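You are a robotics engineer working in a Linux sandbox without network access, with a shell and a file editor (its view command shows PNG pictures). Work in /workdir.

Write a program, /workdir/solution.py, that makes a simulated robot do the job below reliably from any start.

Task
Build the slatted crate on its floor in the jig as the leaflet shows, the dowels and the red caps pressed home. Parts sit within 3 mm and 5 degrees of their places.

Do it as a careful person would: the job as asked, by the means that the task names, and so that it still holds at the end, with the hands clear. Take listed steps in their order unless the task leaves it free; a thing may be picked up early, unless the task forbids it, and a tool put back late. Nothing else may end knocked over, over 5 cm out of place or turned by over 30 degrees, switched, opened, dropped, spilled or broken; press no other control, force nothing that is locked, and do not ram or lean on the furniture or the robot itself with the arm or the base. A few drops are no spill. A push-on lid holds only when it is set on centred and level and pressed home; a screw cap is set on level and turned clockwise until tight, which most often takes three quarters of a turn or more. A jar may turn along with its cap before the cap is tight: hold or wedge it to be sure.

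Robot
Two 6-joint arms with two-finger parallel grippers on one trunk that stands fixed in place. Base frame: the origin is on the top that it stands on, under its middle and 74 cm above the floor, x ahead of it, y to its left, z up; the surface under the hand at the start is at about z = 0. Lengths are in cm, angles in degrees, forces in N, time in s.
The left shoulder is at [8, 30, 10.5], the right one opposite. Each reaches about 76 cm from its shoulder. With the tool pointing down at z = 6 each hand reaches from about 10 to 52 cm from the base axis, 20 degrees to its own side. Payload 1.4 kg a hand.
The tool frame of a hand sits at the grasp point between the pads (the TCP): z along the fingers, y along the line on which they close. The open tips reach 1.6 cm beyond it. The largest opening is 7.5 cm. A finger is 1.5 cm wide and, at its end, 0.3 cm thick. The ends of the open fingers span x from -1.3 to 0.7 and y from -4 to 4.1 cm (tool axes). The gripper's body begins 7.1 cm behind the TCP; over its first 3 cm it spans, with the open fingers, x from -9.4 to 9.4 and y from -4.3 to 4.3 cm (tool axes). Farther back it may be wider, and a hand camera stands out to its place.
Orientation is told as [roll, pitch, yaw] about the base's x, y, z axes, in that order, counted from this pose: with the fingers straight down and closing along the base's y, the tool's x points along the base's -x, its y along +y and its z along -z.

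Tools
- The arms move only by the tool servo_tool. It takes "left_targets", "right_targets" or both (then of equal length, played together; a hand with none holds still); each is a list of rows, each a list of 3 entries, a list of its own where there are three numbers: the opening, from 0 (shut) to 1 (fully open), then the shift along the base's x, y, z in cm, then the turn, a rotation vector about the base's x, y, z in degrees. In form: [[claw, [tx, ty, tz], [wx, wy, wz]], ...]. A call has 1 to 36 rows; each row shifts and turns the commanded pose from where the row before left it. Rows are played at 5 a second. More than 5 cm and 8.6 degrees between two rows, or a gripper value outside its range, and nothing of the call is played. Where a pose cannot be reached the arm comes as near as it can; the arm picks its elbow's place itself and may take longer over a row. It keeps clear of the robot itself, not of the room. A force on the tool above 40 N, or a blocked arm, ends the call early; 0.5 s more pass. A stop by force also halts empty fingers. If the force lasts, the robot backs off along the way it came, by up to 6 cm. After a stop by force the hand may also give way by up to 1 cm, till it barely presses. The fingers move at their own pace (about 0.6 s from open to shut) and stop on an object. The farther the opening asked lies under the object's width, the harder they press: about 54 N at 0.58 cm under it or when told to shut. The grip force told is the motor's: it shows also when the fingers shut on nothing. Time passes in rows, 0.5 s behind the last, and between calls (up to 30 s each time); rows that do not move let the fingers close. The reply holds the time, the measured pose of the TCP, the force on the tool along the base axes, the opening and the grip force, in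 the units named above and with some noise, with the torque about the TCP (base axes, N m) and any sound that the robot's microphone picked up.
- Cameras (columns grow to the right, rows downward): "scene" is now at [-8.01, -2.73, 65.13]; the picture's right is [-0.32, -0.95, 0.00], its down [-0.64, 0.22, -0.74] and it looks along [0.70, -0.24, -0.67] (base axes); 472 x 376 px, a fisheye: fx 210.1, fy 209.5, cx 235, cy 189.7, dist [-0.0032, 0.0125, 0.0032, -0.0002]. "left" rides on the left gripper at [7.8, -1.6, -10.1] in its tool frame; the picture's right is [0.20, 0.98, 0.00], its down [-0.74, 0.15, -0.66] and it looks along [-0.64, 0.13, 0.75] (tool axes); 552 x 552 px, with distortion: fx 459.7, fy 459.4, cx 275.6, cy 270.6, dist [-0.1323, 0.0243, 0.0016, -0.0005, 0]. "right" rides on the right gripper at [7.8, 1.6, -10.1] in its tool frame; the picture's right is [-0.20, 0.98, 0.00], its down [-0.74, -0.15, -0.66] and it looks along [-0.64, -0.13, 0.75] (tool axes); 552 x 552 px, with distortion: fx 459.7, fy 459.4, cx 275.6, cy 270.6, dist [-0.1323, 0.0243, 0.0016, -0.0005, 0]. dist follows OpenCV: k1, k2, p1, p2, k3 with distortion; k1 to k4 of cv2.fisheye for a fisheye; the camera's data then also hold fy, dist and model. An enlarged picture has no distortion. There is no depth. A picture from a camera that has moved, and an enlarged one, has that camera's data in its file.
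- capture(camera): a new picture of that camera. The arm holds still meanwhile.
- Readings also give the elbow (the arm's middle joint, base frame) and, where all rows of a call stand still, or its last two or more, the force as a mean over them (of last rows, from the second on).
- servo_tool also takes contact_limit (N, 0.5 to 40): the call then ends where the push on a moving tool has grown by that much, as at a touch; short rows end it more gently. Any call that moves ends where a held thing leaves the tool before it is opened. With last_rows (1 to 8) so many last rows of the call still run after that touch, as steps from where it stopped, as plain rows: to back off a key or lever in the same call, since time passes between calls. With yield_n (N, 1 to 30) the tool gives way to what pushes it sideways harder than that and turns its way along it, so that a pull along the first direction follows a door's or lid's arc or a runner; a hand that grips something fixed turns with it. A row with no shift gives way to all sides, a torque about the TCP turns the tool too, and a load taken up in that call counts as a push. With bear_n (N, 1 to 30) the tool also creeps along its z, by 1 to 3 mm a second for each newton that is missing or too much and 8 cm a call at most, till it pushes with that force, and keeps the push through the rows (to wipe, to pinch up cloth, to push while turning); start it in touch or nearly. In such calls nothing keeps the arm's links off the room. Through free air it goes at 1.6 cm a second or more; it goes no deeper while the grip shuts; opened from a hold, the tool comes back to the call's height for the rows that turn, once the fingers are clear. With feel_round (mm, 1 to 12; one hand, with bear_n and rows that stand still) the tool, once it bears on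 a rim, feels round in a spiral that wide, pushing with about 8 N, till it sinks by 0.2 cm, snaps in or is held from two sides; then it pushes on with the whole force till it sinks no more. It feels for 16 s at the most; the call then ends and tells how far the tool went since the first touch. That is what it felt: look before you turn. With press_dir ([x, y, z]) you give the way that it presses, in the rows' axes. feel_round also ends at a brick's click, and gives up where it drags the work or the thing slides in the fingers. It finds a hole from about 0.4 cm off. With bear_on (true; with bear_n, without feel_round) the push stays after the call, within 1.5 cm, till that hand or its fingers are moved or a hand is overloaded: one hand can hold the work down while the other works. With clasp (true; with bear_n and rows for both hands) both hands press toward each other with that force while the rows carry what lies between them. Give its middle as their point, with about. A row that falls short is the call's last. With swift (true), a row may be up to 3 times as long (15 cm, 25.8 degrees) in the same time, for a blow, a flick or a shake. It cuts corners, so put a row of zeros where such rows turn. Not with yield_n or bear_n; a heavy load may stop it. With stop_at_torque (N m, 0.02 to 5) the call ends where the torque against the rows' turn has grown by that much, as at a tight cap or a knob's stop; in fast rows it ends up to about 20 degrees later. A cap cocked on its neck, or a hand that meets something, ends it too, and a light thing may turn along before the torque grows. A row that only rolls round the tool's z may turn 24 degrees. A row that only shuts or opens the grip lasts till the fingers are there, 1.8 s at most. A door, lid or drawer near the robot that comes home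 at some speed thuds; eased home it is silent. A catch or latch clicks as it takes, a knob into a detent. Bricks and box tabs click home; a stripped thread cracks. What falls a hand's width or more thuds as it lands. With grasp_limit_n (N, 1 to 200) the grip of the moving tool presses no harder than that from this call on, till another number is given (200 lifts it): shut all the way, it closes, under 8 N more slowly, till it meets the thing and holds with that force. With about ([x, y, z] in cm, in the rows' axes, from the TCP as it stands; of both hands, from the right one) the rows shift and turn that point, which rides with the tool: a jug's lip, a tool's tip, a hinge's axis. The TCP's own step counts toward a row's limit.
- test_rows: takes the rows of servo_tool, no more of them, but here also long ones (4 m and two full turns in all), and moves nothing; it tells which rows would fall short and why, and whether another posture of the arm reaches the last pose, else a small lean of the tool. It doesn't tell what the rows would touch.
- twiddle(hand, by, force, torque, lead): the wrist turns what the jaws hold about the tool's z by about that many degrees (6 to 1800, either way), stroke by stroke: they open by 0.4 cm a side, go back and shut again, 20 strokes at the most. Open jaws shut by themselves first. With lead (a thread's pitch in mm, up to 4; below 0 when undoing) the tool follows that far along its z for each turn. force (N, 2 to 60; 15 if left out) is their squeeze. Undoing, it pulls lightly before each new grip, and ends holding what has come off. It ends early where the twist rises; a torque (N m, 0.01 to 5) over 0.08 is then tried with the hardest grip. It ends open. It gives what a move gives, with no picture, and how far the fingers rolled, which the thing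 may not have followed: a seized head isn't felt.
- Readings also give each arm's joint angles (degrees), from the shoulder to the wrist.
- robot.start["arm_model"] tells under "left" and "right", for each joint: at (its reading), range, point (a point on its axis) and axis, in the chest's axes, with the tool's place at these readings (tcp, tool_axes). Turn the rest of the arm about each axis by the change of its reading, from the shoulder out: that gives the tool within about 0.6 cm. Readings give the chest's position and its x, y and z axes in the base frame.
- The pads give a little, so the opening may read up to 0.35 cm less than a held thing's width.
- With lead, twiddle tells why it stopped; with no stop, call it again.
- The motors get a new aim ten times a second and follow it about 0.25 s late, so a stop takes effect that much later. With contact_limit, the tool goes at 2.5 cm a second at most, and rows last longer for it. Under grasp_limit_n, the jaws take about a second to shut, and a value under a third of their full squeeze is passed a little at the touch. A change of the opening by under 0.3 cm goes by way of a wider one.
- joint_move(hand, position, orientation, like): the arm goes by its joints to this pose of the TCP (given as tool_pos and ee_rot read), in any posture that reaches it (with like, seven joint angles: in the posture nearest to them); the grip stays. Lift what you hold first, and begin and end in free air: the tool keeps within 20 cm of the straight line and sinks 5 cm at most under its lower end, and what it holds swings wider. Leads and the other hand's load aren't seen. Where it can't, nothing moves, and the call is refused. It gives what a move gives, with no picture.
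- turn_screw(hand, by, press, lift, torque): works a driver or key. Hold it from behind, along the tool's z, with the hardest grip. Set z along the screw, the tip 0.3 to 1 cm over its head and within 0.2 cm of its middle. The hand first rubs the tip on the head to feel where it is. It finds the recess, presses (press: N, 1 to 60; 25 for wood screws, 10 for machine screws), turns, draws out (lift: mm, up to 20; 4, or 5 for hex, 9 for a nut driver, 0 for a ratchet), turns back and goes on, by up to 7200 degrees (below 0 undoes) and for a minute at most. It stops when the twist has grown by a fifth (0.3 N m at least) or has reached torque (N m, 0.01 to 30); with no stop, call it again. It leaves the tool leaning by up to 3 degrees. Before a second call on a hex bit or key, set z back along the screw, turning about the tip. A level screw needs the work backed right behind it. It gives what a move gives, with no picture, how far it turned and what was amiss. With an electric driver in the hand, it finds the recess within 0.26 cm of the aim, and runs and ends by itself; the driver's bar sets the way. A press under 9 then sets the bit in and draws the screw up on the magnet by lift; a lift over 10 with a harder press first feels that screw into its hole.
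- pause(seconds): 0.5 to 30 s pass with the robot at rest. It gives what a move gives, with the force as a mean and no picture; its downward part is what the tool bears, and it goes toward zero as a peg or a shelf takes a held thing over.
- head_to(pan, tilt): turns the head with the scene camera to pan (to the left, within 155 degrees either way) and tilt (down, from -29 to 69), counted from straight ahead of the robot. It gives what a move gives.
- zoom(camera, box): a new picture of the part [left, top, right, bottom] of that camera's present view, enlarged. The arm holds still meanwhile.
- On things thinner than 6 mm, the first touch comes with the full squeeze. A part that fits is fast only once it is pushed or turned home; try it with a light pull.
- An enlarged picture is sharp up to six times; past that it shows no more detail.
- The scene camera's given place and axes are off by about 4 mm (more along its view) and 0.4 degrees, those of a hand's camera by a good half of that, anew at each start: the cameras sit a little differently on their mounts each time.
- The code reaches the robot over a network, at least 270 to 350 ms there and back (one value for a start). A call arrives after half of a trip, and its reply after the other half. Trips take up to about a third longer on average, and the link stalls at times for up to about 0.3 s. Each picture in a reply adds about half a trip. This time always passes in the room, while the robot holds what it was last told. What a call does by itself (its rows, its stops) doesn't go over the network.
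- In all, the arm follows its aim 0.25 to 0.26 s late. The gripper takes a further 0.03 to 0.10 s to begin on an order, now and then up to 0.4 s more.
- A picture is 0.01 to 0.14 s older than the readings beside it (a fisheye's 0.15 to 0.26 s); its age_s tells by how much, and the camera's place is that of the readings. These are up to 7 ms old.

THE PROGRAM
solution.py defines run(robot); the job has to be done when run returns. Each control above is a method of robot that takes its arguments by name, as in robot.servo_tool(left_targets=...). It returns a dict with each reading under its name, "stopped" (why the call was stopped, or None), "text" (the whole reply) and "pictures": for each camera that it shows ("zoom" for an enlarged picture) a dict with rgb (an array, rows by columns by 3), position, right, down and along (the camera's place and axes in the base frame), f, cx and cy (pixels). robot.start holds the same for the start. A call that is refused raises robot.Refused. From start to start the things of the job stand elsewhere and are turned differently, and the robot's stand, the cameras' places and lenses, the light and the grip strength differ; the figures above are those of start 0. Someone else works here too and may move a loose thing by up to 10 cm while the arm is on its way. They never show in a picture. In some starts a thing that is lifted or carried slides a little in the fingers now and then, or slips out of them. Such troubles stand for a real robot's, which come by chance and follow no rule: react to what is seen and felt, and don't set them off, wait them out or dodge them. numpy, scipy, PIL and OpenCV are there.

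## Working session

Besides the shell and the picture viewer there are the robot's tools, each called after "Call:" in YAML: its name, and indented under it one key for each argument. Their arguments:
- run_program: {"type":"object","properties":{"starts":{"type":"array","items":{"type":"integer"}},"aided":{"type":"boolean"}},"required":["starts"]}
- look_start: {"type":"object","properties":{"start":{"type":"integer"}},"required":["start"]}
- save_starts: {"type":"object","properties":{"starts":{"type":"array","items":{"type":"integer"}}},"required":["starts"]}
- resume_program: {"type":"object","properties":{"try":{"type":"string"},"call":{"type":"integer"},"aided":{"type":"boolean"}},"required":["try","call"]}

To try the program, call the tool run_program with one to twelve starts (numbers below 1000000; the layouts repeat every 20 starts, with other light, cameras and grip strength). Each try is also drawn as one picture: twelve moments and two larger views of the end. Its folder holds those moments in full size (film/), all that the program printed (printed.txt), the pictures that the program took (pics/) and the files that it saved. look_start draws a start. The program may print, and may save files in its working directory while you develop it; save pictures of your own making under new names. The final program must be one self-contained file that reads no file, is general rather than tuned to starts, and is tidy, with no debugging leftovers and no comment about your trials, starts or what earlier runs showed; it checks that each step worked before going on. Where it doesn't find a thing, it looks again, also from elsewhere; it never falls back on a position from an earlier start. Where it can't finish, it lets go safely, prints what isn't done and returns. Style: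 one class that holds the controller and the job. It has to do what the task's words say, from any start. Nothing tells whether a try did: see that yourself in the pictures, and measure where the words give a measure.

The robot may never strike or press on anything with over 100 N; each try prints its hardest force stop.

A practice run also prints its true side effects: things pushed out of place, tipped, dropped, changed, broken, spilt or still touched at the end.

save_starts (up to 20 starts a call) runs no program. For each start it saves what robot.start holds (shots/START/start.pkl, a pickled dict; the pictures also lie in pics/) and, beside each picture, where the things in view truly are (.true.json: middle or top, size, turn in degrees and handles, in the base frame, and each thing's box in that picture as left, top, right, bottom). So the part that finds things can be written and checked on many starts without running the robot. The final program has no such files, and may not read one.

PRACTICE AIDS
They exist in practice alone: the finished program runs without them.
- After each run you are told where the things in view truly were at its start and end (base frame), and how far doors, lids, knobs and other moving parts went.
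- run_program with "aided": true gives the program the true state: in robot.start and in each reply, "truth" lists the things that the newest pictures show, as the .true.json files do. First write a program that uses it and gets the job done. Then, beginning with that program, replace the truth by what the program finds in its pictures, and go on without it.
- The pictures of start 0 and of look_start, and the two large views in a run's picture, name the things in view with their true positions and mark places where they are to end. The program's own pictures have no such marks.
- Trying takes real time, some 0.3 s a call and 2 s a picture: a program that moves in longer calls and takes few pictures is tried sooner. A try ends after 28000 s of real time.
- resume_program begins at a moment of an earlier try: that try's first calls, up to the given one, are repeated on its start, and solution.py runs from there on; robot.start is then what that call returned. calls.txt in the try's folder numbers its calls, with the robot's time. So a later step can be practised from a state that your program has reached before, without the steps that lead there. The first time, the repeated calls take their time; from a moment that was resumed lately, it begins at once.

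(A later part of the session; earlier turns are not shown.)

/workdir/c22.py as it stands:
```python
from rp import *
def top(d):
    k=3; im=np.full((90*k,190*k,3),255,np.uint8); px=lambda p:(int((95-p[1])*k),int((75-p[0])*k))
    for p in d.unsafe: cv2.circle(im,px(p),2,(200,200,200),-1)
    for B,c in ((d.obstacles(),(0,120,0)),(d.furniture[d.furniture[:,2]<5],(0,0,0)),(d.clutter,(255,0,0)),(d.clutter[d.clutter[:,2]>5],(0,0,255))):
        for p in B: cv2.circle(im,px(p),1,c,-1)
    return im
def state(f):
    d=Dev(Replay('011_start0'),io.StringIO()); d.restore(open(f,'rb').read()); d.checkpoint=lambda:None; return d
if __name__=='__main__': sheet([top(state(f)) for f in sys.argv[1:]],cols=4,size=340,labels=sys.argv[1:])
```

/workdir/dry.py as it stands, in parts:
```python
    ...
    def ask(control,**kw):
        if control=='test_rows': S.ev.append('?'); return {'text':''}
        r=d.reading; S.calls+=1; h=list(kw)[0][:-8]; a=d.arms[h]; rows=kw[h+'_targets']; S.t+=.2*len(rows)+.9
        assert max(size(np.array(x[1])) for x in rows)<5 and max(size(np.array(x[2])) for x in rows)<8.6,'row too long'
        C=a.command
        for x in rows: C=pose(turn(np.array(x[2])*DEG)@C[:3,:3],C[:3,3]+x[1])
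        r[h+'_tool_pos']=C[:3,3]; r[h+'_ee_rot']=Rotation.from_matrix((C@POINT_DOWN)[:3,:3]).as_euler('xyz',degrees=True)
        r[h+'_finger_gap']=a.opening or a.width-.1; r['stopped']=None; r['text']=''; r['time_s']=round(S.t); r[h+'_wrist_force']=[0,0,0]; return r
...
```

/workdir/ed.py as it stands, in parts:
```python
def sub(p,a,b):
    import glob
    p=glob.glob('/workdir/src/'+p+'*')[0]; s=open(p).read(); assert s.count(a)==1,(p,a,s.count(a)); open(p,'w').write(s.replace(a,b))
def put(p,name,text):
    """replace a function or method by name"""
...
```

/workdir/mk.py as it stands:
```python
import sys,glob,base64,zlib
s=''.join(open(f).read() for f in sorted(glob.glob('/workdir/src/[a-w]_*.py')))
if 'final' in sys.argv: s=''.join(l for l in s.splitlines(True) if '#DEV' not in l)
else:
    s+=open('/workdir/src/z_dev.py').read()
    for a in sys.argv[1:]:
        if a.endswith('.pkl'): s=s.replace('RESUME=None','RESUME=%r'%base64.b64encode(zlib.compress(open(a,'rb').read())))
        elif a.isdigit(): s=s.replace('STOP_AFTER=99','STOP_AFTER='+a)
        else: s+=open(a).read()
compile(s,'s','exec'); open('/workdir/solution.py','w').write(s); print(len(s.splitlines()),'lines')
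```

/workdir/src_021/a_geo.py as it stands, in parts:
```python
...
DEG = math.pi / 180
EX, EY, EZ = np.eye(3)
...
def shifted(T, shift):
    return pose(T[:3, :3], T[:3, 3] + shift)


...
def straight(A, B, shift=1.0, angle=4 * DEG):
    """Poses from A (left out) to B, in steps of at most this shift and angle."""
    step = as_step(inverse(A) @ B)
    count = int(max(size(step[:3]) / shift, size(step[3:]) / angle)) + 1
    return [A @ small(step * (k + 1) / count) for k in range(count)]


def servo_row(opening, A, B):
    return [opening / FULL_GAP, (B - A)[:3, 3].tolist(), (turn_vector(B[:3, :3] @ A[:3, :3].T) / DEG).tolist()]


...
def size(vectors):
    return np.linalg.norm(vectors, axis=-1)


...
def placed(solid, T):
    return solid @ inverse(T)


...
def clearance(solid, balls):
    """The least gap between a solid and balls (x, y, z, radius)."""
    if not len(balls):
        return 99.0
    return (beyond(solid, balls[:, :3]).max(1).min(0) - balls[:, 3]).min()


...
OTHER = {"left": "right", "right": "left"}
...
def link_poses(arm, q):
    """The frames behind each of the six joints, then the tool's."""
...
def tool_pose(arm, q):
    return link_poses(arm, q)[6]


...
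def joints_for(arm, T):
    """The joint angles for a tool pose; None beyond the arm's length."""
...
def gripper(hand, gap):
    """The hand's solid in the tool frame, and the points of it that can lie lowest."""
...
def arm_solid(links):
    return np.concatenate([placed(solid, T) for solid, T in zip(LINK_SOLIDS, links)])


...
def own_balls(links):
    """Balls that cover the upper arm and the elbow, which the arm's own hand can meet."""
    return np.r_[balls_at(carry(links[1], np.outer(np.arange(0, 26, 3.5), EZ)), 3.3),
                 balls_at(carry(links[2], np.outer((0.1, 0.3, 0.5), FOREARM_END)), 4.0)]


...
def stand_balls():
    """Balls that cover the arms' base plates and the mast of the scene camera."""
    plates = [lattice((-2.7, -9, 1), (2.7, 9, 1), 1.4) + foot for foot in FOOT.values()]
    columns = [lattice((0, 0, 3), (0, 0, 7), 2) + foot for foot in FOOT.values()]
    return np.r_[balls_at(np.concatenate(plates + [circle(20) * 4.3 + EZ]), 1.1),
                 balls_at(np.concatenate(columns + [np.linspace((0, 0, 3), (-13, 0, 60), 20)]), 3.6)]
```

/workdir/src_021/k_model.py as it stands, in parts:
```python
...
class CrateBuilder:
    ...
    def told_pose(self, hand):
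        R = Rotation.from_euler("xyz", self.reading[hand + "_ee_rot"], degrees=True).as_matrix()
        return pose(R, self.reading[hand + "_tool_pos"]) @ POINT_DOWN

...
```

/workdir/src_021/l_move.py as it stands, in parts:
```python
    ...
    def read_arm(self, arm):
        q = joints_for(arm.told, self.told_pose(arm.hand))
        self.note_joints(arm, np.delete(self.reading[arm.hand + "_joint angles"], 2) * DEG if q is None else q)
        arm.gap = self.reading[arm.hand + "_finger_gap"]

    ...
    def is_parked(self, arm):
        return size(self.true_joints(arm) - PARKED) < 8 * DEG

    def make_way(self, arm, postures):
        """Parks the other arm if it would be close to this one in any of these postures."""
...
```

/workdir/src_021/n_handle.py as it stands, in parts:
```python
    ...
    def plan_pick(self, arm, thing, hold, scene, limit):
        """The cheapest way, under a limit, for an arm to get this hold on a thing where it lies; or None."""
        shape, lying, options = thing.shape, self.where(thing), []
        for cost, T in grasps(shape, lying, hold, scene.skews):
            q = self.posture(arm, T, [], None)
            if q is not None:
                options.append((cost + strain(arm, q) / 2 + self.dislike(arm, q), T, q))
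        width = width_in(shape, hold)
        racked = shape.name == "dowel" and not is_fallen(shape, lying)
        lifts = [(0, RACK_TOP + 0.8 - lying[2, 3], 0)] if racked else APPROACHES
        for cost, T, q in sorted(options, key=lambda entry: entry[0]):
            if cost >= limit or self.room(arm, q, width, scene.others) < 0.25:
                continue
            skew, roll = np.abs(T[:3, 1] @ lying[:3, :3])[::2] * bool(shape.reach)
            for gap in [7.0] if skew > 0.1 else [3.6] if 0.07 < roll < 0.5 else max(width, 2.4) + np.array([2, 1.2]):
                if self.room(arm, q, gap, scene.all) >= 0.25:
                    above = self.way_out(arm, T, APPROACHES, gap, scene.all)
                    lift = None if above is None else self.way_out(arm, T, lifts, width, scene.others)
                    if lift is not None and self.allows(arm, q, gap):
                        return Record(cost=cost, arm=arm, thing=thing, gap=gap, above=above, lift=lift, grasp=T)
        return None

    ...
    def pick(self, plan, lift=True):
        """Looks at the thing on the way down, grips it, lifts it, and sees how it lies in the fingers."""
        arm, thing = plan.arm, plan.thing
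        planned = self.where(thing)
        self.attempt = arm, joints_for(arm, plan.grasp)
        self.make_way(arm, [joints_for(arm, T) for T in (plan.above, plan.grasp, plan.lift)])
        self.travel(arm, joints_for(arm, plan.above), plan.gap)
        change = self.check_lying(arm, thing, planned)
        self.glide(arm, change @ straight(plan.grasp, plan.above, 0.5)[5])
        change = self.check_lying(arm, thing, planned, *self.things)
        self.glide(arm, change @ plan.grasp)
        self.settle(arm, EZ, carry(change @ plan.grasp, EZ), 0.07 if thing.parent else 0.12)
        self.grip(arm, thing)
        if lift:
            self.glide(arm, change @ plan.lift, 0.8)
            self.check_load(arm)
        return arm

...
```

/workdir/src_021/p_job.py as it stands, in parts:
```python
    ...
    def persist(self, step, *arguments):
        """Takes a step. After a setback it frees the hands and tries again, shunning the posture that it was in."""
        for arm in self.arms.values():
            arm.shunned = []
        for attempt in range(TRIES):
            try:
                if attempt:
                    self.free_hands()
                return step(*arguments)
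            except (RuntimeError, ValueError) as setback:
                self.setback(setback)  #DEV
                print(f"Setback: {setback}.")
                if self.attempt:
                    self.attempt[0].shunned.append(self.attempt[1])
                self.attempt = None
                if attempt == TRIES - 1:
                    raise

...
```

```bash
cd /workdir; cat src/k_model.py src/z_dev.py; cat ed.py; tail -5 runs/021_start301/calls.txt; awk '{print $3}' runs/021_start301/calls.txt | sort | uniq -c | sort -rn | head
```

```text
# ---------------------------------------------------------------- the controller and the job

FOOT_TILT = -1.0 * DEG
OFFSET_SPREAD = np.array([0.45, 0.4, 0.5, 2.6, 1.5, 2.7]) * DEG
SAG = np.array([0, 0.012, 0.0, 0.033, 0.06, 0.07]) * DEG          # per cm of the hand's lever
SAG_SPREAD = np.array([0, 0.006, 0.008, 0.02, 0.025, 0.08]) * DEG
BACKLASH = np.array([-0.16, -0.02, 0, 0, -0.09, -0.04]) * DEG
WOBBLE_SPREAD = np.array([0.09, 0.04, 0.05, 0.09, 0.09, 0.09]) * DEG
LEAST_STEP = np.array([0.04, 0.05, 0.06, 0.08, 0.1, 0.13]) * DEG
COMMAND_SPREAD = np.repeat([0.1, 0.2 * DEG], 3)
JOINT_REACH = np.array([40, 40, 35, 25, 20, 14])                  # about how far each joint swings things
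PARKED = np.array([-110, 26, 40, 76, 90, 0]) * DEG
TURNED_IN = np.array([39, 29, 41, 76, 90, 0]) * DEG
CALIBRATION_POSES = [(40, 30, 22, 0, 18), (60, 24, 20, 55, 8), (20, 22, 20, 70, 10),
                     (-5, 20, 20, -75, 5), (10, 33, 21, -45, 22), (-45, 17, 20, 10, -3)]
DETOURS = np.array([[0, -5, 0, 0, 0, 0], [0, -12, 0, 0, 0, 0], [0, -25, 0, 0, 0, 0], [0, -10, 8, 0, 0, 0],
                    [0, -25, 15, 0, 0, 0], [0, -6, -10, 5, 0, 0], [0, -15, -25, 10, 0, 0]]) * DEG
UNCHARTED = balls_at(np.r_[lattice((12, -90, 10), (60, 90, 10), 4), lattice((54, -90, 14), (54, 90, 30), 4)], 3.0)
APPROACHES = [(0, 6.5, 0), (0, 5, 0), (1.5, 5.5, 6), (3, 5, 0), (2, 5, 12), (5, 3, 0), (0, 3.5, 0), (4, 4, 8)]
LOST = 4                                                          # so many pictures in a row miss a lost part
TRIES = 8
HOVER, BITE, RAISED = 0.27, 0.46, 1.25                            # over and past a mouth; a bar's far end over its own
ASIDES = np.r_[np.zeros((2, 3)), 0.13 * circle(4)]                # where a part is tried round a mouth


class CrateBuilder:
    def __init__(self, robot):
        self.robot = robot
        self.reading = robot.start
        self.state, self.covariance = np.zeros(0), np.zeros((0, 0))
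        self.frames = []
        self.arms = {hand: self.new_arm(hand) for hand in SIDE}
        self.head = self.new_frame(None, np.eye(4), 0, 0)
        self.head.wide_view = make_view(robot.start["pictures"]["scene"])
        self.head.camera = self.new_frame(self.head, np.eye(4), (0.3, 0.3, 0.5), 0.45 * DEG)
        self.things, self.lost = [], []
        self.floor = None
        self.fixtures = [block((-99, -199, -9), (99, 199, -0.6))]
        self.furniture = stand_balls()
        self.clutter = UNCHARTED
        self.unsafe = None
        self.album, self.chart = [], new_chart()
        self.cache = {}
        self.todo, self.dowels = leaflet(), {}
        self.attempt, self.snapped = None, False
        self.chance = np.random.default_rng(0)

    # ------------------------------------------------------------ the model of the scene

    def new_state(self, spread, mean=0.0):
        at = slice(len(self.state), len(self.state) + len(spread))
        self.state = np.r_[self.state, mean + np.zeros(len(spread))]
        self.covariance = np.pad(self.covariance, (0, len(spread)))
        self.covariance[at, at] = np.diag(np.square(spread))
        return at

    def new_frame(self, parent, T, shift, angle):
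        frame = Record(at=self.new_state(np.zeros(6)), parent=parent, T=T.copy(), hand=None, table=None)
        self.loosen(frame, shift, angle)
        self.frames.append(frame)
        return frame

    def new_arm(self, hand):
        """An arm as it truly stands; under `told` it is as its motors take it to be."""
        start, told = self.told_pose(hand), Record(hand=hand, parent=Record(T=pose(p=FOOT[hand])), offset=0)
        foot = self.new_frame(None, hinge(1, FOOT_TILT, FOOT[hand]), (2, 1, 0.5), (0.25 * DEG, 0.45 * DEG, 0))
        arm = Record(hand=hand, told=told, parent=foot, q=joints_for(told, start), sense=np.zeros(6), command=start,
                     opening=FULL_GAP, gap=FULL_GAP, offset=np.zeros(6), load=None, width=0.0, shunned=[])
        arm.at = self.new_state(np.r_[OFFSET_SPREAD, SAG_SPREAD, np.full(6, 0.04 * DEG), WOBBLE_SPREAD],
                                np.r_[np.zeros(6), SAG, BACKLASH, np.zeros(6)])
        arm.camera = self.new_frame(arm, CAMERA_MOUNT[hand], (0.15, 0.15, 0.3), 0.22 * DEG)
        self.pin(arm, None, start, 0.15, 10.0)
        return arm

    def new_thing(self, kind, T, shift, angle, parent=None):
        thing = self.new_frame(parent, T, shift, angle)
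        thing.shape, thing.missed = SHAPES[kind], 0
        thing.fitted, thing.place, thing.sockets = False, None, {}
        self.things.append(thing)
        return thing

    def forget(self, thing):
        self.things = [other for other in self.things if other is not thing]
        self.frames = [frame for frame in self.frames if frame is not thing]
        if thing.at.stop == len(self.state):
            rest = slice(thing.at.start)
            self.state, self.covariance = self.state[rest], self.covariance[rest, rest]

    def loosen(self, frame, shift, angle, anew=False, axes=np.eye(3), pivot=ORIGIN):
        """Admits that a frame may have moved this much; anew, it forgets what was known of it."""
        if anew:
            self.covariance[frame.at], self.covariance[:, frame.at] = 0, 0
        root = twist_map(pose(axes, pivot)) * np.r_[shift * np.ones(3), angle * np.ones(3)]
        self.covariance[frame.at, frame.at] += root @ root.T

    def attach(self, thing, parent, T, shift, angle):
        """From now on the thing rides with this parent, from the pose T in the base frame."""
        thing.parent, thing.T = parent, inverse(self.where(parent)) @ T
        self.loosen(thing, shift, angle, anew=True, axes=T[:3, :3].T)

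    def error_map(self, arm, q, sense):
        """How an arm's part of the state adds to its joint readings."""
        links = link_poses(arm, q)
        weight = levers(arm, links, carry(links[6], (-3, 0, -10)))
        return np.c_[np.eye(6), np.diag(weight), np.diag(sense), np.eye(6)]

    def true_joints(self, arm):
        return arm.q + self.error_map(arm, arm.q, arm.sense) @ self.state[arm.at]

    def where(self, frame):
        """The pose of a thing, a camera or an arm's tool in the base frame."""
        if frame is None:
            return np.eye(4)
        if frame.hand:
            return tool_pose(frame, self.true_joints(frame))
        return self.where(frame.parent) @ frame.T

    def sensitivity(self, frame):
        """How that pose moves with each number of the state."""
        W = np.zeros((6, len(self.state)))
        while frame is not None:
            if frame.hand:
                twists = joint_twists(frame, link_poses(frame, self.true_joints(frame)))
                W[:, frame.at] = twists @ self.error_map(frame, frame.q, frame.sense)
            else:
                W[:, frame.at] = twist_map(self.where(frame))
            frame = frame.parent
        return W

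    def relation(self, frame, origin):
        """A frame's pose as seen from another, its sensitivity to the state, and its covariance."""
        T = self.where(frame)
        H = twist_map(inverse(T)) @ (self.sensitivity(frame) - self.sensitivity(origin))
        return inverse(self.where(origin)) @ T, H, H @ self.covariance @ H.T

    def correct(self, fit, H):
        basis, triangle = np.linalg.qr(fit.rows)
        spread = triangle @ H @ self.covariance
        gain = np.linalg.solve(spread @ (triangle @ H).T + np.eye(len(spread)), spread).T
        self.state += gain @ (basis.T @ fit.target)
        self.covariance -= gain @ spread
        self.covariance = (self.covariance + self.covariance.T) / 2
        for frame in self.frames:
            frame.T = frame.T @ small(self.state[frame.at])
            self.state[frame.at] = 0

    def pin(self, frame, origin, T, shift, angle):
        """Corrects the model by a frame's pose T as seen from another, known within this shift and angle."""
        Y, H, _ = self.relation(frame, origin)
        rows = np.diag(1 / np.r_[shift * np.ones(3), angle * np.ones(3)])
        self.correct(Record(rows=rows, target=rows @ as_step(inverse(Y) @ T)), H)

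    def tie(self, thing, point, dowel):
        """Corrects the model by a dowel running through this point of a thing."""
        Y, H, _ = self.relation(thing, dowel)
        rows = Y[:2, :3] @ np.c_[np.eye(3), np.cross(point, np.eye(3))] / HOLE_PLAY
        self.correct(Record(rows=rows, target=-carry(Y, point)[:2] / HOLE_PLAY), H)

    def note_joints(self, arm, q):
        """Takes new joint readings; the farther the arm went, the less its last wobble tells.

        `sense` tells where each motor stands within its gear's play, from -1 to 1.
        """
        play = np.maximum(-self.state[arm.at][12:18], 0.06 * DEG)
        sense = np.clip(arm.sense + (q - arm.q) / play, -1, 1)
        keep = math.exp(-size(q - arm.q) / (25 * DEG))
        wobble = slice(arm.at.stop - 6, arm.at.stop)
        self.state[wobble] *= keep
        self.covariance[wobble] *= keep
        self.covariance[:, wobble] *= keep
        shaken = 0.2 * np.minimum(play, size(q - arm.q)) * (1 + np.abs(sense - arm.sense) / 2)
        self.covariance[wobble, wobble] += np.diag((1 - keep ** 2) * WOBBLE_SPREAD ** 2 + shaken ** 2)
        arm.q, arm.sense = q, sense
        arm.offset = self.true_joints(arm) - q

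    def told_pose(self, hand):
        R = Rotation.from_euler("xyz", self.reading[hand + "_ee_rot"], degrees=True).as_matrix()
        return pose(R, self.reading[hand + "_tool_pos"]) @ POINT_DOWN

    def robot_screen(self, camera):
        """The arms as a solid, grown enough to cover all that they may hide from this camera."""
        pieces = []
        for hand, arm in self.arms.items():
            links = link_poses(arm, self.true_joints(arm))
            hand_solid = placed(gripper(hand, round(arm.gap, 1)).solid, links[6])
            if camera is arm.camera:
                pieces += [grown(hand_solid[:-2], 0.12), grown(arm_solid(links), 0.8)]
            else:
                pieces += [grown(hand_solid, 0.25), grown(arm_solid(links), 0.8)]
        return np.concatenate(pieces)

    def attend(self, view):
        """Turns to a picture, and frees what was worked out from the last one."""
        if view.camera is self.head.camera:
            self.head.T = view.told
        if view.cache is not self.cache:
            self.cache.clear()
            self.cache = view.cache

    def solids(self, margin, without=None):
        things = [placed(thing.shape.solid, self.where(thing)) for thing in self.things if thing is not without]
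        return grown(np.concatenate(things + self.fixtures), margin)

    def sight(self, view, thing, need=0.25):
        """Corrects the model by what a picture shows of a thing.

        Returns the fit if it was seen, False if it is missing, None if the picture can't tell.
        """
        self.attend(view)
        Y, H, covariance = self.relation(thing, view.camera)
        if not in_frame(view, pixels(view, carry(Y, thing.shape.balls[::5, :3]))).any():
            return None
        screen = placed(np.r_[view.screen, self.solids(0.11, thing)], inverse(self.where(view.camera)))

        def marks_at(Y):
            eye = inverse(Y)[:3, 3]
            marks = shown_marks(view, Y, outline(thing.shape, eye, view.focal[0]), screen)
            return marks[~hidden(thing.shape.solid, eye, marks[:, :3], -0.03)] if thing.shape.edges else marks

        fit = fit_outline(view, Y, covariance, marks_at)
        if fit is None:
            return None
        seen = fit.support > need + 2 / len(fit.marks) and fit.surprise < 30
        seen = seen and (thing.fitted or ends_agree(thing.shape, fit))
        if seen:
            self.correct(fit, H)
            self.update_view(view)
        view.fits.append((thing, Y, Record(step=fit.step, marks=fit.marks[:, :3].astype(np.float16), hits=fit.hits.astype(np.float16), support=fit.support, surprise=fit.surprise), seen))  #DEV
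        return fit if seen else False if len(fit.marks) > 28 else None

    def update_view(self, view):
        T = self.where(view.camera)
        if view.camera.parent.hand:
            view.screen = placed(view.screen, T @ inverse(view.T))
        view.T = T

    def register(self, view):
        """Places a camera roughly, by all things in its picture at once. False if they don't fit."""
        self.attend(view)
        Y, H, covariance = self.relation(self.floor, view.camera)

        def marks_at(Y):
            lines = []
            for thing in self.things:
                T = inverse(self.floor.T) @ self.where(thing)
                lines += [np.c_[carry(T, line[:, :3]), line[:, 3:] @ T[:3, :3].T]
                          for line in outline(thing.shape, inverse(Y @ T)[:3, 3], view.focal[0])]
            return shown_marks(view, Y, lines, placed(view.screen, inverse(view.T)))

        fit = fit_outline(view, Y, covariance, marks_at)
        if fit is None or fit.support < 0.5 or len(fit.marks) < 80:
            return False
        self.correct(Record(rows=fit.rows / 12, target=fit.target / 12), H)
        self.update_view(view)
        return True

    def sight_fingers(self, view, arm):
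        """Places a hand's camera by the tips of its open fingers."""
        Y, H, covariance = self.relation(arm, arm.camera)
        fit = fit_outline(view, Y, covariance, lambda Y: shown_marks(view, Y, finger_outline(), view.screen[:0]))
        if fit.support > 0.4:
            self.correct(fit, H)
            view.T = self.where(view.camera)
            view.screen = self.robot_screen(view.camera)



import pickle, time, traceback, os, sys
KIND={'long drilled slat':'long','short drilled slat':'short','green slat':'green','crate handle':'handle','corner dowel':'dowel','dowel cap':'cap'}
RESUME=None
STOP_AFTER=99
TIME_CAP=3000
_print=print
def print(*a,**k):
    if not str(a[0]).startswith('Setback'): _print(*a,**k)
class Dev(CrateBuilder):
    def __init__(self,robot,out='log.txt'):
        self.n=0; self.log=[]; self.moves=[]; self.views=[]; self.out=open(out,'w') if isinstance(out,str) else out; self.t0=time.time(); self.truth=None; self.npic=0
        self.log.append((0,'start',{},self.strip(robot.start),None)); self.robot=robot
        if not RESUME: super().__init__(robot)
    def strip(self,r):
        r=dict(r); r['pictures']={c:{k:v for k,v in p.items() if k!='rgb'} for c,p in r.get('pictures',{}).items()}; return r
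    def say(self,*a):
        with np.printoptions(precision=1,suppress=True,linewidth=220): print(self.n,*a,file=self.out); self.out.flush()
    def ask(self,control,**kw):
        r=super().ask(control,**kw); self.n+=1; self.log.append((self.n,control,kw,self.strip(r),None)); self.npic+=len(r.get('pictures',{}))
        if r.get('pictures'): self.truth=r.get('truth')
        if r.get('time_s',0)-self.log[0][3]['time_s']>TIME_CAP: raise KeyboardInterrupt
        extra=[l for l in r['text'].split('\n') if l and not l.startswith(('left_','right_','time_s','chest','head pan','left joints allow','right joints allow','taken')) and 'times; it has' not in l]
        if extra: self.say('   !',extra)
        return r
    def adopt(self,picture,camera):
        v=super().adopt(picture,camera); v.n=self.n; v.truth=self.truth; v.name=camera.parent.hand or 'scene'; self.views.append((self.n,self.npic-1,v.name,v.fits)); return v
    def errors(self,truth):
        o=[]; E={}
        for t in self.things:
            c=carry(self.where(t),(t.shape.hull.min(0)+t.shape.hull.max(0))/2); C=[c-x['centre'] for x in truth or [] if KIND.get(x['name'])==t.shape.name]
            if C and size(min(C,key=size))<2.5: E[id(t)]=(t,min(C,key=size))
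        return E
    def study(self,view,*done):
        super().study(view,*done); E=self.errors(view.truth); ix={id(t):i for i,t in enumerate(self.things)}
        self.say('    v',view.n,view.name[0],' '.join(f"{t.shape.name[0]}{ix.get(id(t),'?')}:{f.support*100:.0f}"+(f"/{f.surprise:.0f}" if f.surprise>8 else '')+('' if s else f'X{len(f.marks)}') for t,Y,f,s in view.fits),'|',' '.join(f"{t.shape.name[0]}{ix[id(t)]}{np.round(e*10).astype(int).tolist()}".replace(' ','') for t,e in E.values() if t.parent is not None and (t.parent.hand or not t.shape.reach)))
        return view
    def snapshot(self):
        d={k:v for k,v in self.__dict__.items() if k not in('robot','out','log','moves','views','t0','n','npic','truth','survey')}
        d['reading']=self.strip(self.reading); d['cache']={}; d['chart']=None; d['album']=[]
        w=self.head.wide_view; self.head.wide_view=Record(**{**w.__dict__,'rgb':np.zeros(w.rgb.shape[:2]+(0,)),'cache':{}})
        S=[t.shape for t in self.things]
        for t in self.things: t.shape=t.shape.name
        s=pickle.dumps(d); self.head.wide_view=w
        for t,x in zip(self.things,S): t.shape=x
        return s
    def restore(self,s):
        d=pickle.loads(s); self.__dict__.update(d)
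        for t in self.things: t.shape=SHAPES[t.shape]
        if self.todo and isinstance(self.todo[0],tuple):
            for a in self.arms.values(): a.told.offset=0; a.offset=self.true_joints(a)-a.q; a.__dict__.setdefault('shunned',[]); a.__dict__.setdefault('width',0)
            self.lost=[]; self.snapped=False; self.attempt=None; P=leaflet(); n=20-len(self.todo); self.todo=P[n:]
            for t in self.things: t.sockets={}; t.place=None
            for p in P[:n]: self.assign(p,min((t for t in self.things if t.shape.name==p.kind),key=lambda t:np.abs(self.off_seat(p,t)).max()))
    def save(self):
        pickle.dump(self.log,open('log.pkl','wb')); pickle.dump(self.moves,open('moves.pkl','wb'))
        pickle.dump([(n,k,c,[(t.shape.name,Y@small(f.step),f.marks[:,:3].astype(np.float32),f.hits.astype(np.float16),s,Y) for t,Y,f,s in F]) for n,k,c,F in self.views],open('views.pkl','wb'))
    def setback(self,e):
        self.say('SETBACK',e,'@',' '.join(x.name for x in traceback.extract_tb(e.__traceback__)[1:] if x.name!='g')); self.checkpoint(); self.save()
    def checkpoint(self):
        open(f'state{self.n}.pkl','wb').write(self.snapshot())
def _wrap(name,fmt=None,cp=False):
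    f=getattr(CrateBuilder,name)
    def g(self,*a,**k):
        if cp:
            self.checkpoint()
            if 20-len(self.todo)>=STOP_AFTER: raise KeyboardInterrupt
        if fmt: self.say(name,*fmt(self,*a))
        t=time.time(); r=f(self,*a,**k)
        if not fmt and time.time()-t>4: self.say('   slow',name,round(time.time()-t))
        return r
    g.__name__=name; setattr(Dev,name,g)
for _n in ('fit','square_up'): _wrap(_n,lambda s,*a:([(p.kind,p.sockets,round(p.level,1)) for p in a],'=== t',s.reading['time_s'],'real',round(time.time()-s.t0)),True)
_wrap('pick',lambda s,p,*a:(p.arm.hand,p.thing.shape.name,s.where(p.thing)[:3,3],'cost',round(p.cost,1),'gap',p.gap,'at',(inverse(s.where(p.thing))@p.grasp)[:3,3],'pitch/roll',np.degrees(np.arcsin(-p.grasp[2,:2])),'q',np.round(joints_for(p.arm,p.grasp)/DEG)))
for _n in ('set_down','insert'): _wrap(_n,lambda s,a,*r:(a.hand,))
_wrap('locate',lambda s,k,T,r:(k,T[:3,3]))
for _n in ('route','plan_fetch','viewpoint','guess_poses','enter_best'): _wrap(_n)
def run(robot):
    d=Dev(robot); msg='done'
    try:
        if RESUME:
            import base64,zlib; d.restore(zlib.decompress(base64.b64decode(RESUME))); d.survey=lambda:None; d.build()
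        else: d.build()
    except BaseException as e: d.say(traceback.format_exc()); msg='FAIL '+repr(e)
    finally: d.save()
    print(msg,'calls',d.n,'pics',d.npic,'real',round(time.time()-d.t0),'cpu',round(time.process_time()),'left',len(getattr(d,'todo',[])))
def sub(p,a,b):
    import glob
    p=glob.glob('/workdir/src/'+p+'*')[0]; s=open(p).read(); assert s.count(a)==1,(p,a,s.count(a)); open(p,'w').write(s.replace(a,b))
def put(p,name,text):
    """replace a function or method by name"""
    import glob,re
    p=glob.glob('/workdir/src/'+p+'*')[0]; L=open(p).read().split('\n')
    i=[k for k,l in enumerate(L) if re.match(r'(    )?def '+name+r'\(',l)]; assert len(i)==1,(name,i); i=i[0]
    ind=len(L[i])-len(L[i].lstrip()); j=i+1
    while j<len(L) and (not L[j].strip() or len(L[j])-len(L[j].lstrip())>ind): j+=1
    k=j
    while not L[k-1].strip(): k-=1
    L[i:(k if text else j)]=text.strip('\n').split('\n') if text else []
    open(p,'w').write('\n'.join(L))
1227 1882.5 s zoom
1228 1890.8 s servo_tool
1229 1891.8 s servo_tool
1230 1899.9 s servo_tool
1231 1902.1 s servo_tool
   1231 s
```

```bash
cd /workdir; cat > p2.py <<'EOF'
from ed import *
put('l_','play','''
    def play(self, arm, commands, back_off=True):
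        """Sends commanded poses as rows. A call that is cut short is a setback; from a limit the arm backs off."""
        commands = [T for A, B in zip([arm.command] + commands, commands) for T in straight(A, B, 4.9, 8.4 * DEG)]
        for first in range(0, len(commands), 36):
            poses = [arm.command] + commands[first:first + 36]
            rows = [servo_row(arm.opening, A, B) for A, B in zip(poses, poses[1:])]
            reply = self.ask("servo_tool", **{arm.hand + "_targets": rows})
            self.read_arm(arm)
            arm.command = poses[-1]
            if reply["stopped"] or "approached as far" in reply["text"]:
                arm.command = self.told_pose(arm.hand)
                if back_off and not reply["stopped"]:
                    reached = np.argmin([size((T - arm.command)[:3, 3]) for T in poses])
                    self.play(arm, poses[max(reached - 1, 0)::-1][:3], back_off=False)
                raise RuntimeError(f"the {arm.hand} arm stopped ({reply['stopped'] or 'out of reach'})")
''')
put('l_','allows','''
    def allows(self, arm, T, gap):
        """Whether the robot lets the tool take a pose, as far as it can tell now; near its own body it is asked."""
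        q = joints_for(arm, T)
        links = link_poses(arm, q)
        solid = np.r_[placed(gripper(arm.hand, gap).solid, links[6]), arm_solid(links)[3:]]
        if min(clearance(solid, stand_balls()), clearance(solid[:-3], own_balls(links)[:-3])) > 4.5:
            return True
        row = servo_row(gap, arm.command, shifted(tool_pose(arm.told, q - arm.offset), -0.3 * EZ))
        answer = self.ask("test_rows", **{arm.hand + "_targets": [row]})["text"]
        in_the_way = "the other arm" in answer and not self.is_parked(self.arms[OTHER[arm.hand]])
        return in_the_way or "no clear posture" not in answer
''')
sub('n_','if lift is not None and self.allows(arm, q, gap):','if lift is not None and all(self.allows(arm, U, gap) for U in (T, above, lift)):')
sub('n_','''        self.make_way(arm, [joints_for(arm, T) for T in (plan.above, plan.grasp, plan.lift)])
''','''        self.make_way(arm, [joints_for(arm, T) for T in (plan.above, plan.grasp, plan.lift)])
        if not all(self.allows(arm, T, plan.gap) for T in (plan.grasp, plan.above, plan.lift)):
            raise RuntimeError("the robot's own body is in the way")
''')
s=open('src/p_job.py').read().replace('except (RuntimeError, ValueError) as','except SETBACKS as'); open('src/p_job.py','w').write(s)
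sub('k_','TRIES = 8\n','TRIES = 8\nSETBACKS = (RuntimeError, ValueError, TypeError, LookupError)\n')
EOF
python p2.py; grep -n "allows" src/*.py dry.py; sed -n 1,400p src/m_look.py
```

```text
src/e_grips.py:101:    """The pose over the table's origin in which to let go of a part: as upright as the hand's bulk allows."""
src/l_move.py:34:    def allows(self, arm, T, gap):
src/n_handle.py:32:                    if lift is not None and all(self.allows(arm, U, gap) for U in (T, above, lift)):
src/n_handle.py:100:        if not all(self.allows(arm, T, plan.gap) for T in (plan.grasp, plan.above, plan.lift)):
    # ------------------------------------------------------------ looking

    def adopt(self, picture, camera):
        view = make_view(picture)
        view.camera = camera
        if camera is self.head.camera:
            self.head.T = view.told
        else:
            arm = camera.parent
            self.note_joints(arm, joints_for(arm.told, view.told @ inverse(CAMERA_MOUNT[arm.hand])))
        view.T, view.screen = self.where(camera), self.robot_screen(camera)
        view.fits = []  #DEV
        return view

    def hand_view(self, arm):
        return self.adopt(self.ask("capture", camera=arm.hand)["pictures"][arm.hand], arm.camera)

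    def turn_head(self, pan, tilt):
        self.ask("head_to", pan=float(np.clip(pan / DEG, -100, 100)), tilt=float(np.clip(tilt / DEG, 30, 66)))
        self.head.wide_view = make_view(self.ask("capture", camera="scene")["pictures"]["scene"])

    def zoom(self, direction, half):
        """An enlarged picture of the scene camera: this many pixels each way round a direction."""
        wide = self.head.wide_view
        centre = pixels(wide, direction @ wide.told[:3, :3])
        centre = np.clip(centre, half, np.array(wide.rgb.shape[1::-1]) - half)
        reply = self.ask("zoom", camera="scene", box=[int(edge) for edge in np.r_[centre - half, centre + half]])
        return self.adopt(reply["pictures"]["zoom"], self.head.camera)

    def scene_view(self, point, radius):
        """An enlarged picture of what lies within a radius of a point."""
        line = point - self.head.wide_view.told[:3, 3]
        if unit(line) @ self.head.wide_view.told[:3, 2] < math.cos(25 * DEG):
            self.turn_head(heading(line), math.asin(-unit(line)[2]))
            line = point - self.head.wide_view.told[:3, 3]
        return self.zoom(line, int(np.clip(self.head.wide_view.focal[0] * radius / size(line), 40, 90)))

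    def study(self, view, *done):
        """Corrects the model by all other things in a picture, and notes loose ones that aren't in their place."""
        for thing in self.things:
            if not any(thing is other for other in done):
                seen = self.sight(view, thing, 0.35)
                if seen is not None and thing.parent is None and not thing.fitted:
                    thing.missed = 0 if seen else thing.missed + 1
                    if thing.missed == 2:
                        self.loosen_lying(thing, 0.4, 2 * DEG)
        view.T = self.where(view.camera)
        return view

    def viewpoint(self, arm, points, distances, elevations, crosswise=None):
        """Joint angles from which a hand's camera has a good view of some points, best across a given heading."""
        hand, other, target = arm.hand, self.arms[OTHER[arm.hand]], points.mean(0)
        links = link_poses(other, self.true_joints(other))
        balls = np.r_[self.obstacles(), arm_balls(other, links) + [0, 0, 0, 3]]
        if other.load:
            balls = np.r_[balls, carry_balls(self.where(other.load), other.load.shape.balls) + [0, 0, 0, 3]]
        screen = np.concatenate([arm_solid(links), placed(gripper(other.hand, round(other.gap, 1)).solid, links[6])])
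        now, options = self.true_joints(arm), []
        mounts = [hinge(2, spin) @ hinge(0, -11 * DEG) @ inverse(CAMERA_MOUNT[hand]) for spin in np.arange(12) * 30 * DEG]
        for azimuth, elevation in itertools.product(np.arange(24) * 15 * DEG, np.array(elevations) * DEG):
            frame = hinge(2, azimuth, target) @ hinge(1, math.pi / 2 + elevation)
            for distance, mount in itertools.product(distances, mounts):
                options.append(joints_for(arm, shifted(frame, -distance * frame[:3, 2]) @ mount))
        options = [now] + [q for q in options if q is not None and joint_room(arm, q) > 4 * DEG and q[1] > -40 * DEG
                           and abs(q[4] - math.pi / 2) < 55 * DEG and q[1:4].sum() > 115 * DEG]

        def first_cost(q):
            line = target - carry(tool_pose(arm, q), CAMERA_MOUNT[hand][:3, 3])
            along = 0 if crosswise is None else abs(math.cos(heading(line) - crosswise))
            return size(line) / 25 + along + min(size((q - now) * JOINT_REACH) / 4, 0.4) + size(q - now) / 10

        best, least = None, np.inf
        for cost, q in sorted(((first_cost(q), q) for q in options), key=lambda entry: entry[0]):
            if cost >= least:
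                break
            tool = tool_pose(arm, q)
            camera = tool @ CAMERA_MOUNT[hand]
            rays = carry(inverse(camera), points)
            own = np.r_[placed(gripper(hand, FULL_GAP).solid[:-2], tool), arm_solid(link_poses(arm, q))[:2]]
            shown = (np.abs(rays[:, :2]).max(1) < 0.58 * rays[:, 2]) & ~hidden(np.r_[screen, own], camera[:3, 3], points, 0.3)
            cost += 3 * (1 - shown.mean())
            if shown.mean() > 0.4 and cost < least and self.room(arm, q, FULL_GAP, balls) > 2:
                best, least = q, cost
        return best

    def post(self, arm, points, distances=(22, 30, 40), elevations=(35, 50, 65), crosswise=None):
        """Takes an empty hand to where its camera sees the points. False if there is no such place."""
        q = self.viewpoint(arm, points, distances, elevations, crosswise)
        stations = None if q is None else self.route(arm, q, FULL_GAP, 1.6, 25)
        if stations is not None and (size(q - stations[0]) > 1e-6 or arm.opening < FULL_GAP):
            self.go_along(arm, stations, FULL_GAP)
        return stations is not None

    # ------------------------------------------------------------ finding the parts

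    def loose(self, kind):
        return [thing for thing in self.things if thing.shape.name == kind and not thing.fitted]

    def wanting(self):
        """The kinds of which fewer are known than the crate takes."""
        known, needed = [thing.shape.name for thing in self.things], [place.kind for place in leaflet()]
        return {kind for kind in needed if known.count(kind) < needed.count(kind)}

    def sweep(self, side):
        """Enlarged pictures of the table to the left (1), ahead (0) or to the right (-1)."""
        self.turn_head(55 * side * DEG, 52 * DEG)
        tiles = [(45 * side, 40), (75 * side, 40), (40 * side, 64), (80 * side, 62)]
        tiles = tiles if side else [(-15, 40), (15, 40), (0, 64)]
        return [self.zoom((hinge(2, pan * DEG) @ hinge(1, tilt * DEG))[:3, 0], 55) for pan, tilt in tiles]

    def survey(self):
        """Finds the floor, the rack and the loose parts, and calibrates cameras and arms on them."""
        for hand, arm in self.arms.items():
            self.sight_fingers(self.hand_view(arm), arm)
            T = self.where(arm)
            self.glide(arm, aimed(T[:3, 3] + 11 * EZ, heading(T[:3, 3] - FOOT[hand]), 30 * DEG), 1.5, learn=0)
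            self.persist(self.park, arm)
        views = [view for side in (0, 1, -1) for view in self.sweep(side)]
        self.head.camera.table = table_tint(views)
        self.find_floor(views)
        for view in views:
            self.take_stock(view)
        for hand, arm in self.arms.items():
            self.persist(self.travel, arm, TURNED_IN)
            for view in self.sweep(SIDE[hand]):
                self.take_stock(view)
            self.persist(self.calibrate, arm)
            self.persist(self.park, arm)
        self.persist(self.find_rack)
        self.persist(self.search, [])
        self.chart_surroundings()
        self.album, self.chart = [], None

    def find_floor(self, views):
        """Enters the crate's floor, and places the scene camera by seeing it with the head turned either way."""
        for y in (0, 25, -25, 50, -50):
            chart = new_chart()
            for view in views:
                add_to_chart(chart, view)
            T = chart_floor(chart)
            if T is not None:
                self.floor = self.new_thing("floor", T, (1.5, 1.5, 0.02), (0.002, 0.002, 2 * DEG))
                if self.sight(self.scene_view(T[:3, 3], 20), self.floor, 0.5):
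                    break
                self.forget(self.floor)
            views = [self.scene_view(np.array([35, y, FLOOR_TOP]), 30)]
        else:
            raise RuntimeError("the crate's floor is nowhere to be seen")
        self.floor.fitted = True
        centre = self.floor.T[:3, 3]
        for aside in (-45 * DEG, 45 * DEG):
            self.turn_head(heading(centre + 13 * EX) + aside, 55 * DEG)
            self.study(self.zoom(centre - self.head.wide_view.told[:3, 3], 55))

    def calibrate(self, arm):
        """Looks at the table from postures that differ in every joint, then at the floor if that showed too little."""
        views = []

        def look():
            views.append(self.hand_view(arm))
            self.sight_fingers(views[-1], arm)
            arm.camera.table = table_tint(views)
            if self.register(views[-1]) or sum(view.camera is arm.camera for view in self.album) > 1:
                self.take_stock(views[-1])

        for swing, out, height, yaw, pitch in CALIBRATION_POSES:
            swing, yaw = -SIDE[arm.hand] * DEG * np.array([swing, swing + yaw])
            T = aimed(carry(hinge(2, swing, FOOT[arm.hand]), (out, 0, height)), yaw, pitch * DEG)
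            self.travel(arm, within_stops(arm, joints_for(arm, T), 7 * DEG))
            look()
        for crosswise in np.array([90, 0, 45, 135]) * DEG:
            if sum(view.camera is arm.camera for view in self.album) > 2:
                return
            if self.post(arm, self.on_floor(SOCKETS), crosswise=crosswise):
                look()
        raise RuntimeError(f"the {arm.hand} hand's camera doesn't show the parts")

    def take_stock(self, view):
        """Studies a picture, keeps it, and enters the wanted parts that it shows."""
        self.album.append(self.study(view))
        if self.wanting() - {"dowel"}:
            add_to_chart(self.chart, view, [self.solids(0.0)])
            camera = view.T
            for kind, T in chart_bars(self.chart) + chart_caps(self.chart):
                self.try_part(view, kind, T, camera)

    def try_part(self, view, kind, T, camera):
        """Enters a wanted part that seems to lie at T to a camera at that pose, if its outline fits there."""
        if kind in self.wanting() and clearance(self.solids(0.0), carry_balls(T, SHAPES[kind].balls)) > -0.9:
            thing = self.new_thing(kind, T, 0, 0)
            self.loosen(thing, (3, 3, 0.01), (0.001, 0.001, 10 * DEG), axes=T[:3, :3].T)
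            self.pin(thing, view.camera, inverse(camera) @ T, 0.4, 2.5 * DEG)
            if not self.sight(view, thing, 0.5):
                self.forget(thing)

    def find_rack(self):
        """Enters the dowels, once a hand sees all four from the side where the pictures suggest a row of rods."""
        chart = new_chart()
        for view in self.album:
            add_rods(chart, view)
        for attempt in range(6):
            T = chart_rack(chart)
            if T is None:
                break
            feet = carry(T, np.outer(RACK_HOLES, EX) + RACK_FOOT * EZ)
            arm = self.nearest_arms(T[:3, 3])[attempt % 3 // 2]
            self.park(self.arms[OTHER[arm.hand]])
            if not self.post(arm, np.r_[feet + 4 * EZ, feet + 13 * EZ], (28, 36), (25, 35, 45),
                             heading(T[:3, 0]) + attempt * (-1) ** attempt * 15 * DEG):
                continue
            view = self.hand_view(arm)
            self.take_stock(view)
            add_rods(chart, view)
            rack = self.new_frame(None, chart_rack(chart), (0.7, 0.7, 0.02), (0, 0, 5 * DEG))
            dowels = [self.new_thing("dowel", pose(p=(x, 0, RACK_FOOT)), (0.05, 0.05, 0), (0.02, 0.02, 0), rack)
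                      for x in RACK_HOLES]
            if sum(bool(self.sight(view, dowel, 0.45)) for dowel in dowels) > 2:
                self.study(self.scene_view(T[:3, 3] + 7 * EZ, 16))
                self.add_fixture(rack.T, [RACK_BOX])
                return
            for frame in (*reversed(dowels), rack):
                self.forget(frame)
        raise RuntimeError("the dowels are nowhere to be seen")

    def add_fixture(self, T, boxes):
        self.fixtures += [placed(block(*box), T) for box in boxes]
        self.furniture = np.concatenate([self.furniture] + [carry_balls(T, box_balls(*box)) for box in boxes])

    def nearest_arms(self, point):
        return sorted(self.arms.values(), key=lambda arm: size(point - FOOT[arm.hand]))

    def search(self, looked):
        """Looks with the hands for what is still wanted: at stray holes and where no picture has shown the table."""
        chart, charted, centre = new_chart(), 0, self.floor.T[:3, 3]
        spots = lattice((-4, -80, 1), (64, 80, 1), 4)
        for _ in range(5):
            if not self.wanting():
                return
            for view in self.album[charted:]:
                add_to_chart(chart, view, [self.solids(0.2)])
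            charted = len(self.album)
            around = spots[:, None] + lattice((-4, -4, 0), (4, 4, 0), 2)
            tints = read_chart(chart.tint, around)
            known = KDTree(self.obstacles()[:-len(self.clutter), :2]).query(around[..., :2])[0] < 2.5
            worth = 6 * np.clip(read_chart(cv2.dilate(chart.holes, disc(3)), spots) - 0.72, 0, 1)
            worth += (np.isnan(tints[..., 0]) & ~known).mean(1) - size(spots - centre) / 60
            worth -= sum(3 * (size(spots - spot) < 10) for spot in (*looked, *FOOT.values(), centre))
            looked.append(spots[worth.argmax()])
            for arm in self.nearest_arms(looked[-1]):
                self.park(self.arms[OTHER[arm.hand]])
                if self.post(arm, looked[-1] + lattice((-12, -12, 0), (12, 12, 0), 4), (30, 37, 45), (45, 60, 75)):
                    self.take_stock(self.hand_view(arm))
                    break
        if self.wanting():
            raise RuntimeError("parts are missing: " + ", ".join(sorted(self.wanting())))

    def chart_surroundings(self):
        """Notes what else stands on the table, and where there is bare table to put a part down."""
        self.add_fixture(self.floor.T, JIG_BOXES)
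        chart = new_chart()
        for view in sorted(self.album, key=lambda view: view.camera is self.head.camera):
            add_to_chart(chart, view, [self.solids(0.3)])
        balls = chart_clutter(chart)
        parts = np.concatenate([carry(self.where(thing), thing.shape.balls[:, :3]) for thing in self.things])
        near = KDTree(np.r_[parts[:, :2], self.furniture[:, :2]])
        self.clutter = np.r_[balls[(near.query(balls[:, :2])[0] > 2.3) & (balls[:, 0] > -6)], chart_leaflets(chart)]
        spots = lattice((-4, -90, 0), (66, 90, 0), 1.0)
        bare = has_colour(read_chart(chart.barest, spots), "table") | (near.query(spots[:, :2])[0] < 3.5)
        self.unsafe = spots[~ndimage.binary_closing(bare.reshape(71, -1), iterations=2).ravel()]
```

```bash
cd /workdir; python mk.py; cat sdry.sh; timeout 500 python dry.py 14 2>&1 | tail -5
```

```text
2593 lines
timeout 570 python dry.py $1 0 1 2 3 4 5 6 7 8 9 > o1.txt 2>&1 & timeout 570 python dry.py $1 10 11 12 13 14 15 16 17 18 19 > o2.txt 2>&1; wait; cat o1.txt o2.txt | grep -v '^    '
st_14 ok t 1328 calls 372 pics 338 cpu 13  Ld2/35 Ld0/10* Ld2/40??? Ld0/10*??? Rd2/40 Ld0/10* Rd1/20 Ll3r2 Ll2 Ls0 Ls2 Lg3r2 Lg2?????? Ls3??? Rs4 Ll3r2 Ll2?????? Lh1??? Lh3 Lc0/10??? Lc1/15?????? Lc0/10?????? Lc3/-5??? Lc0/10*
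```

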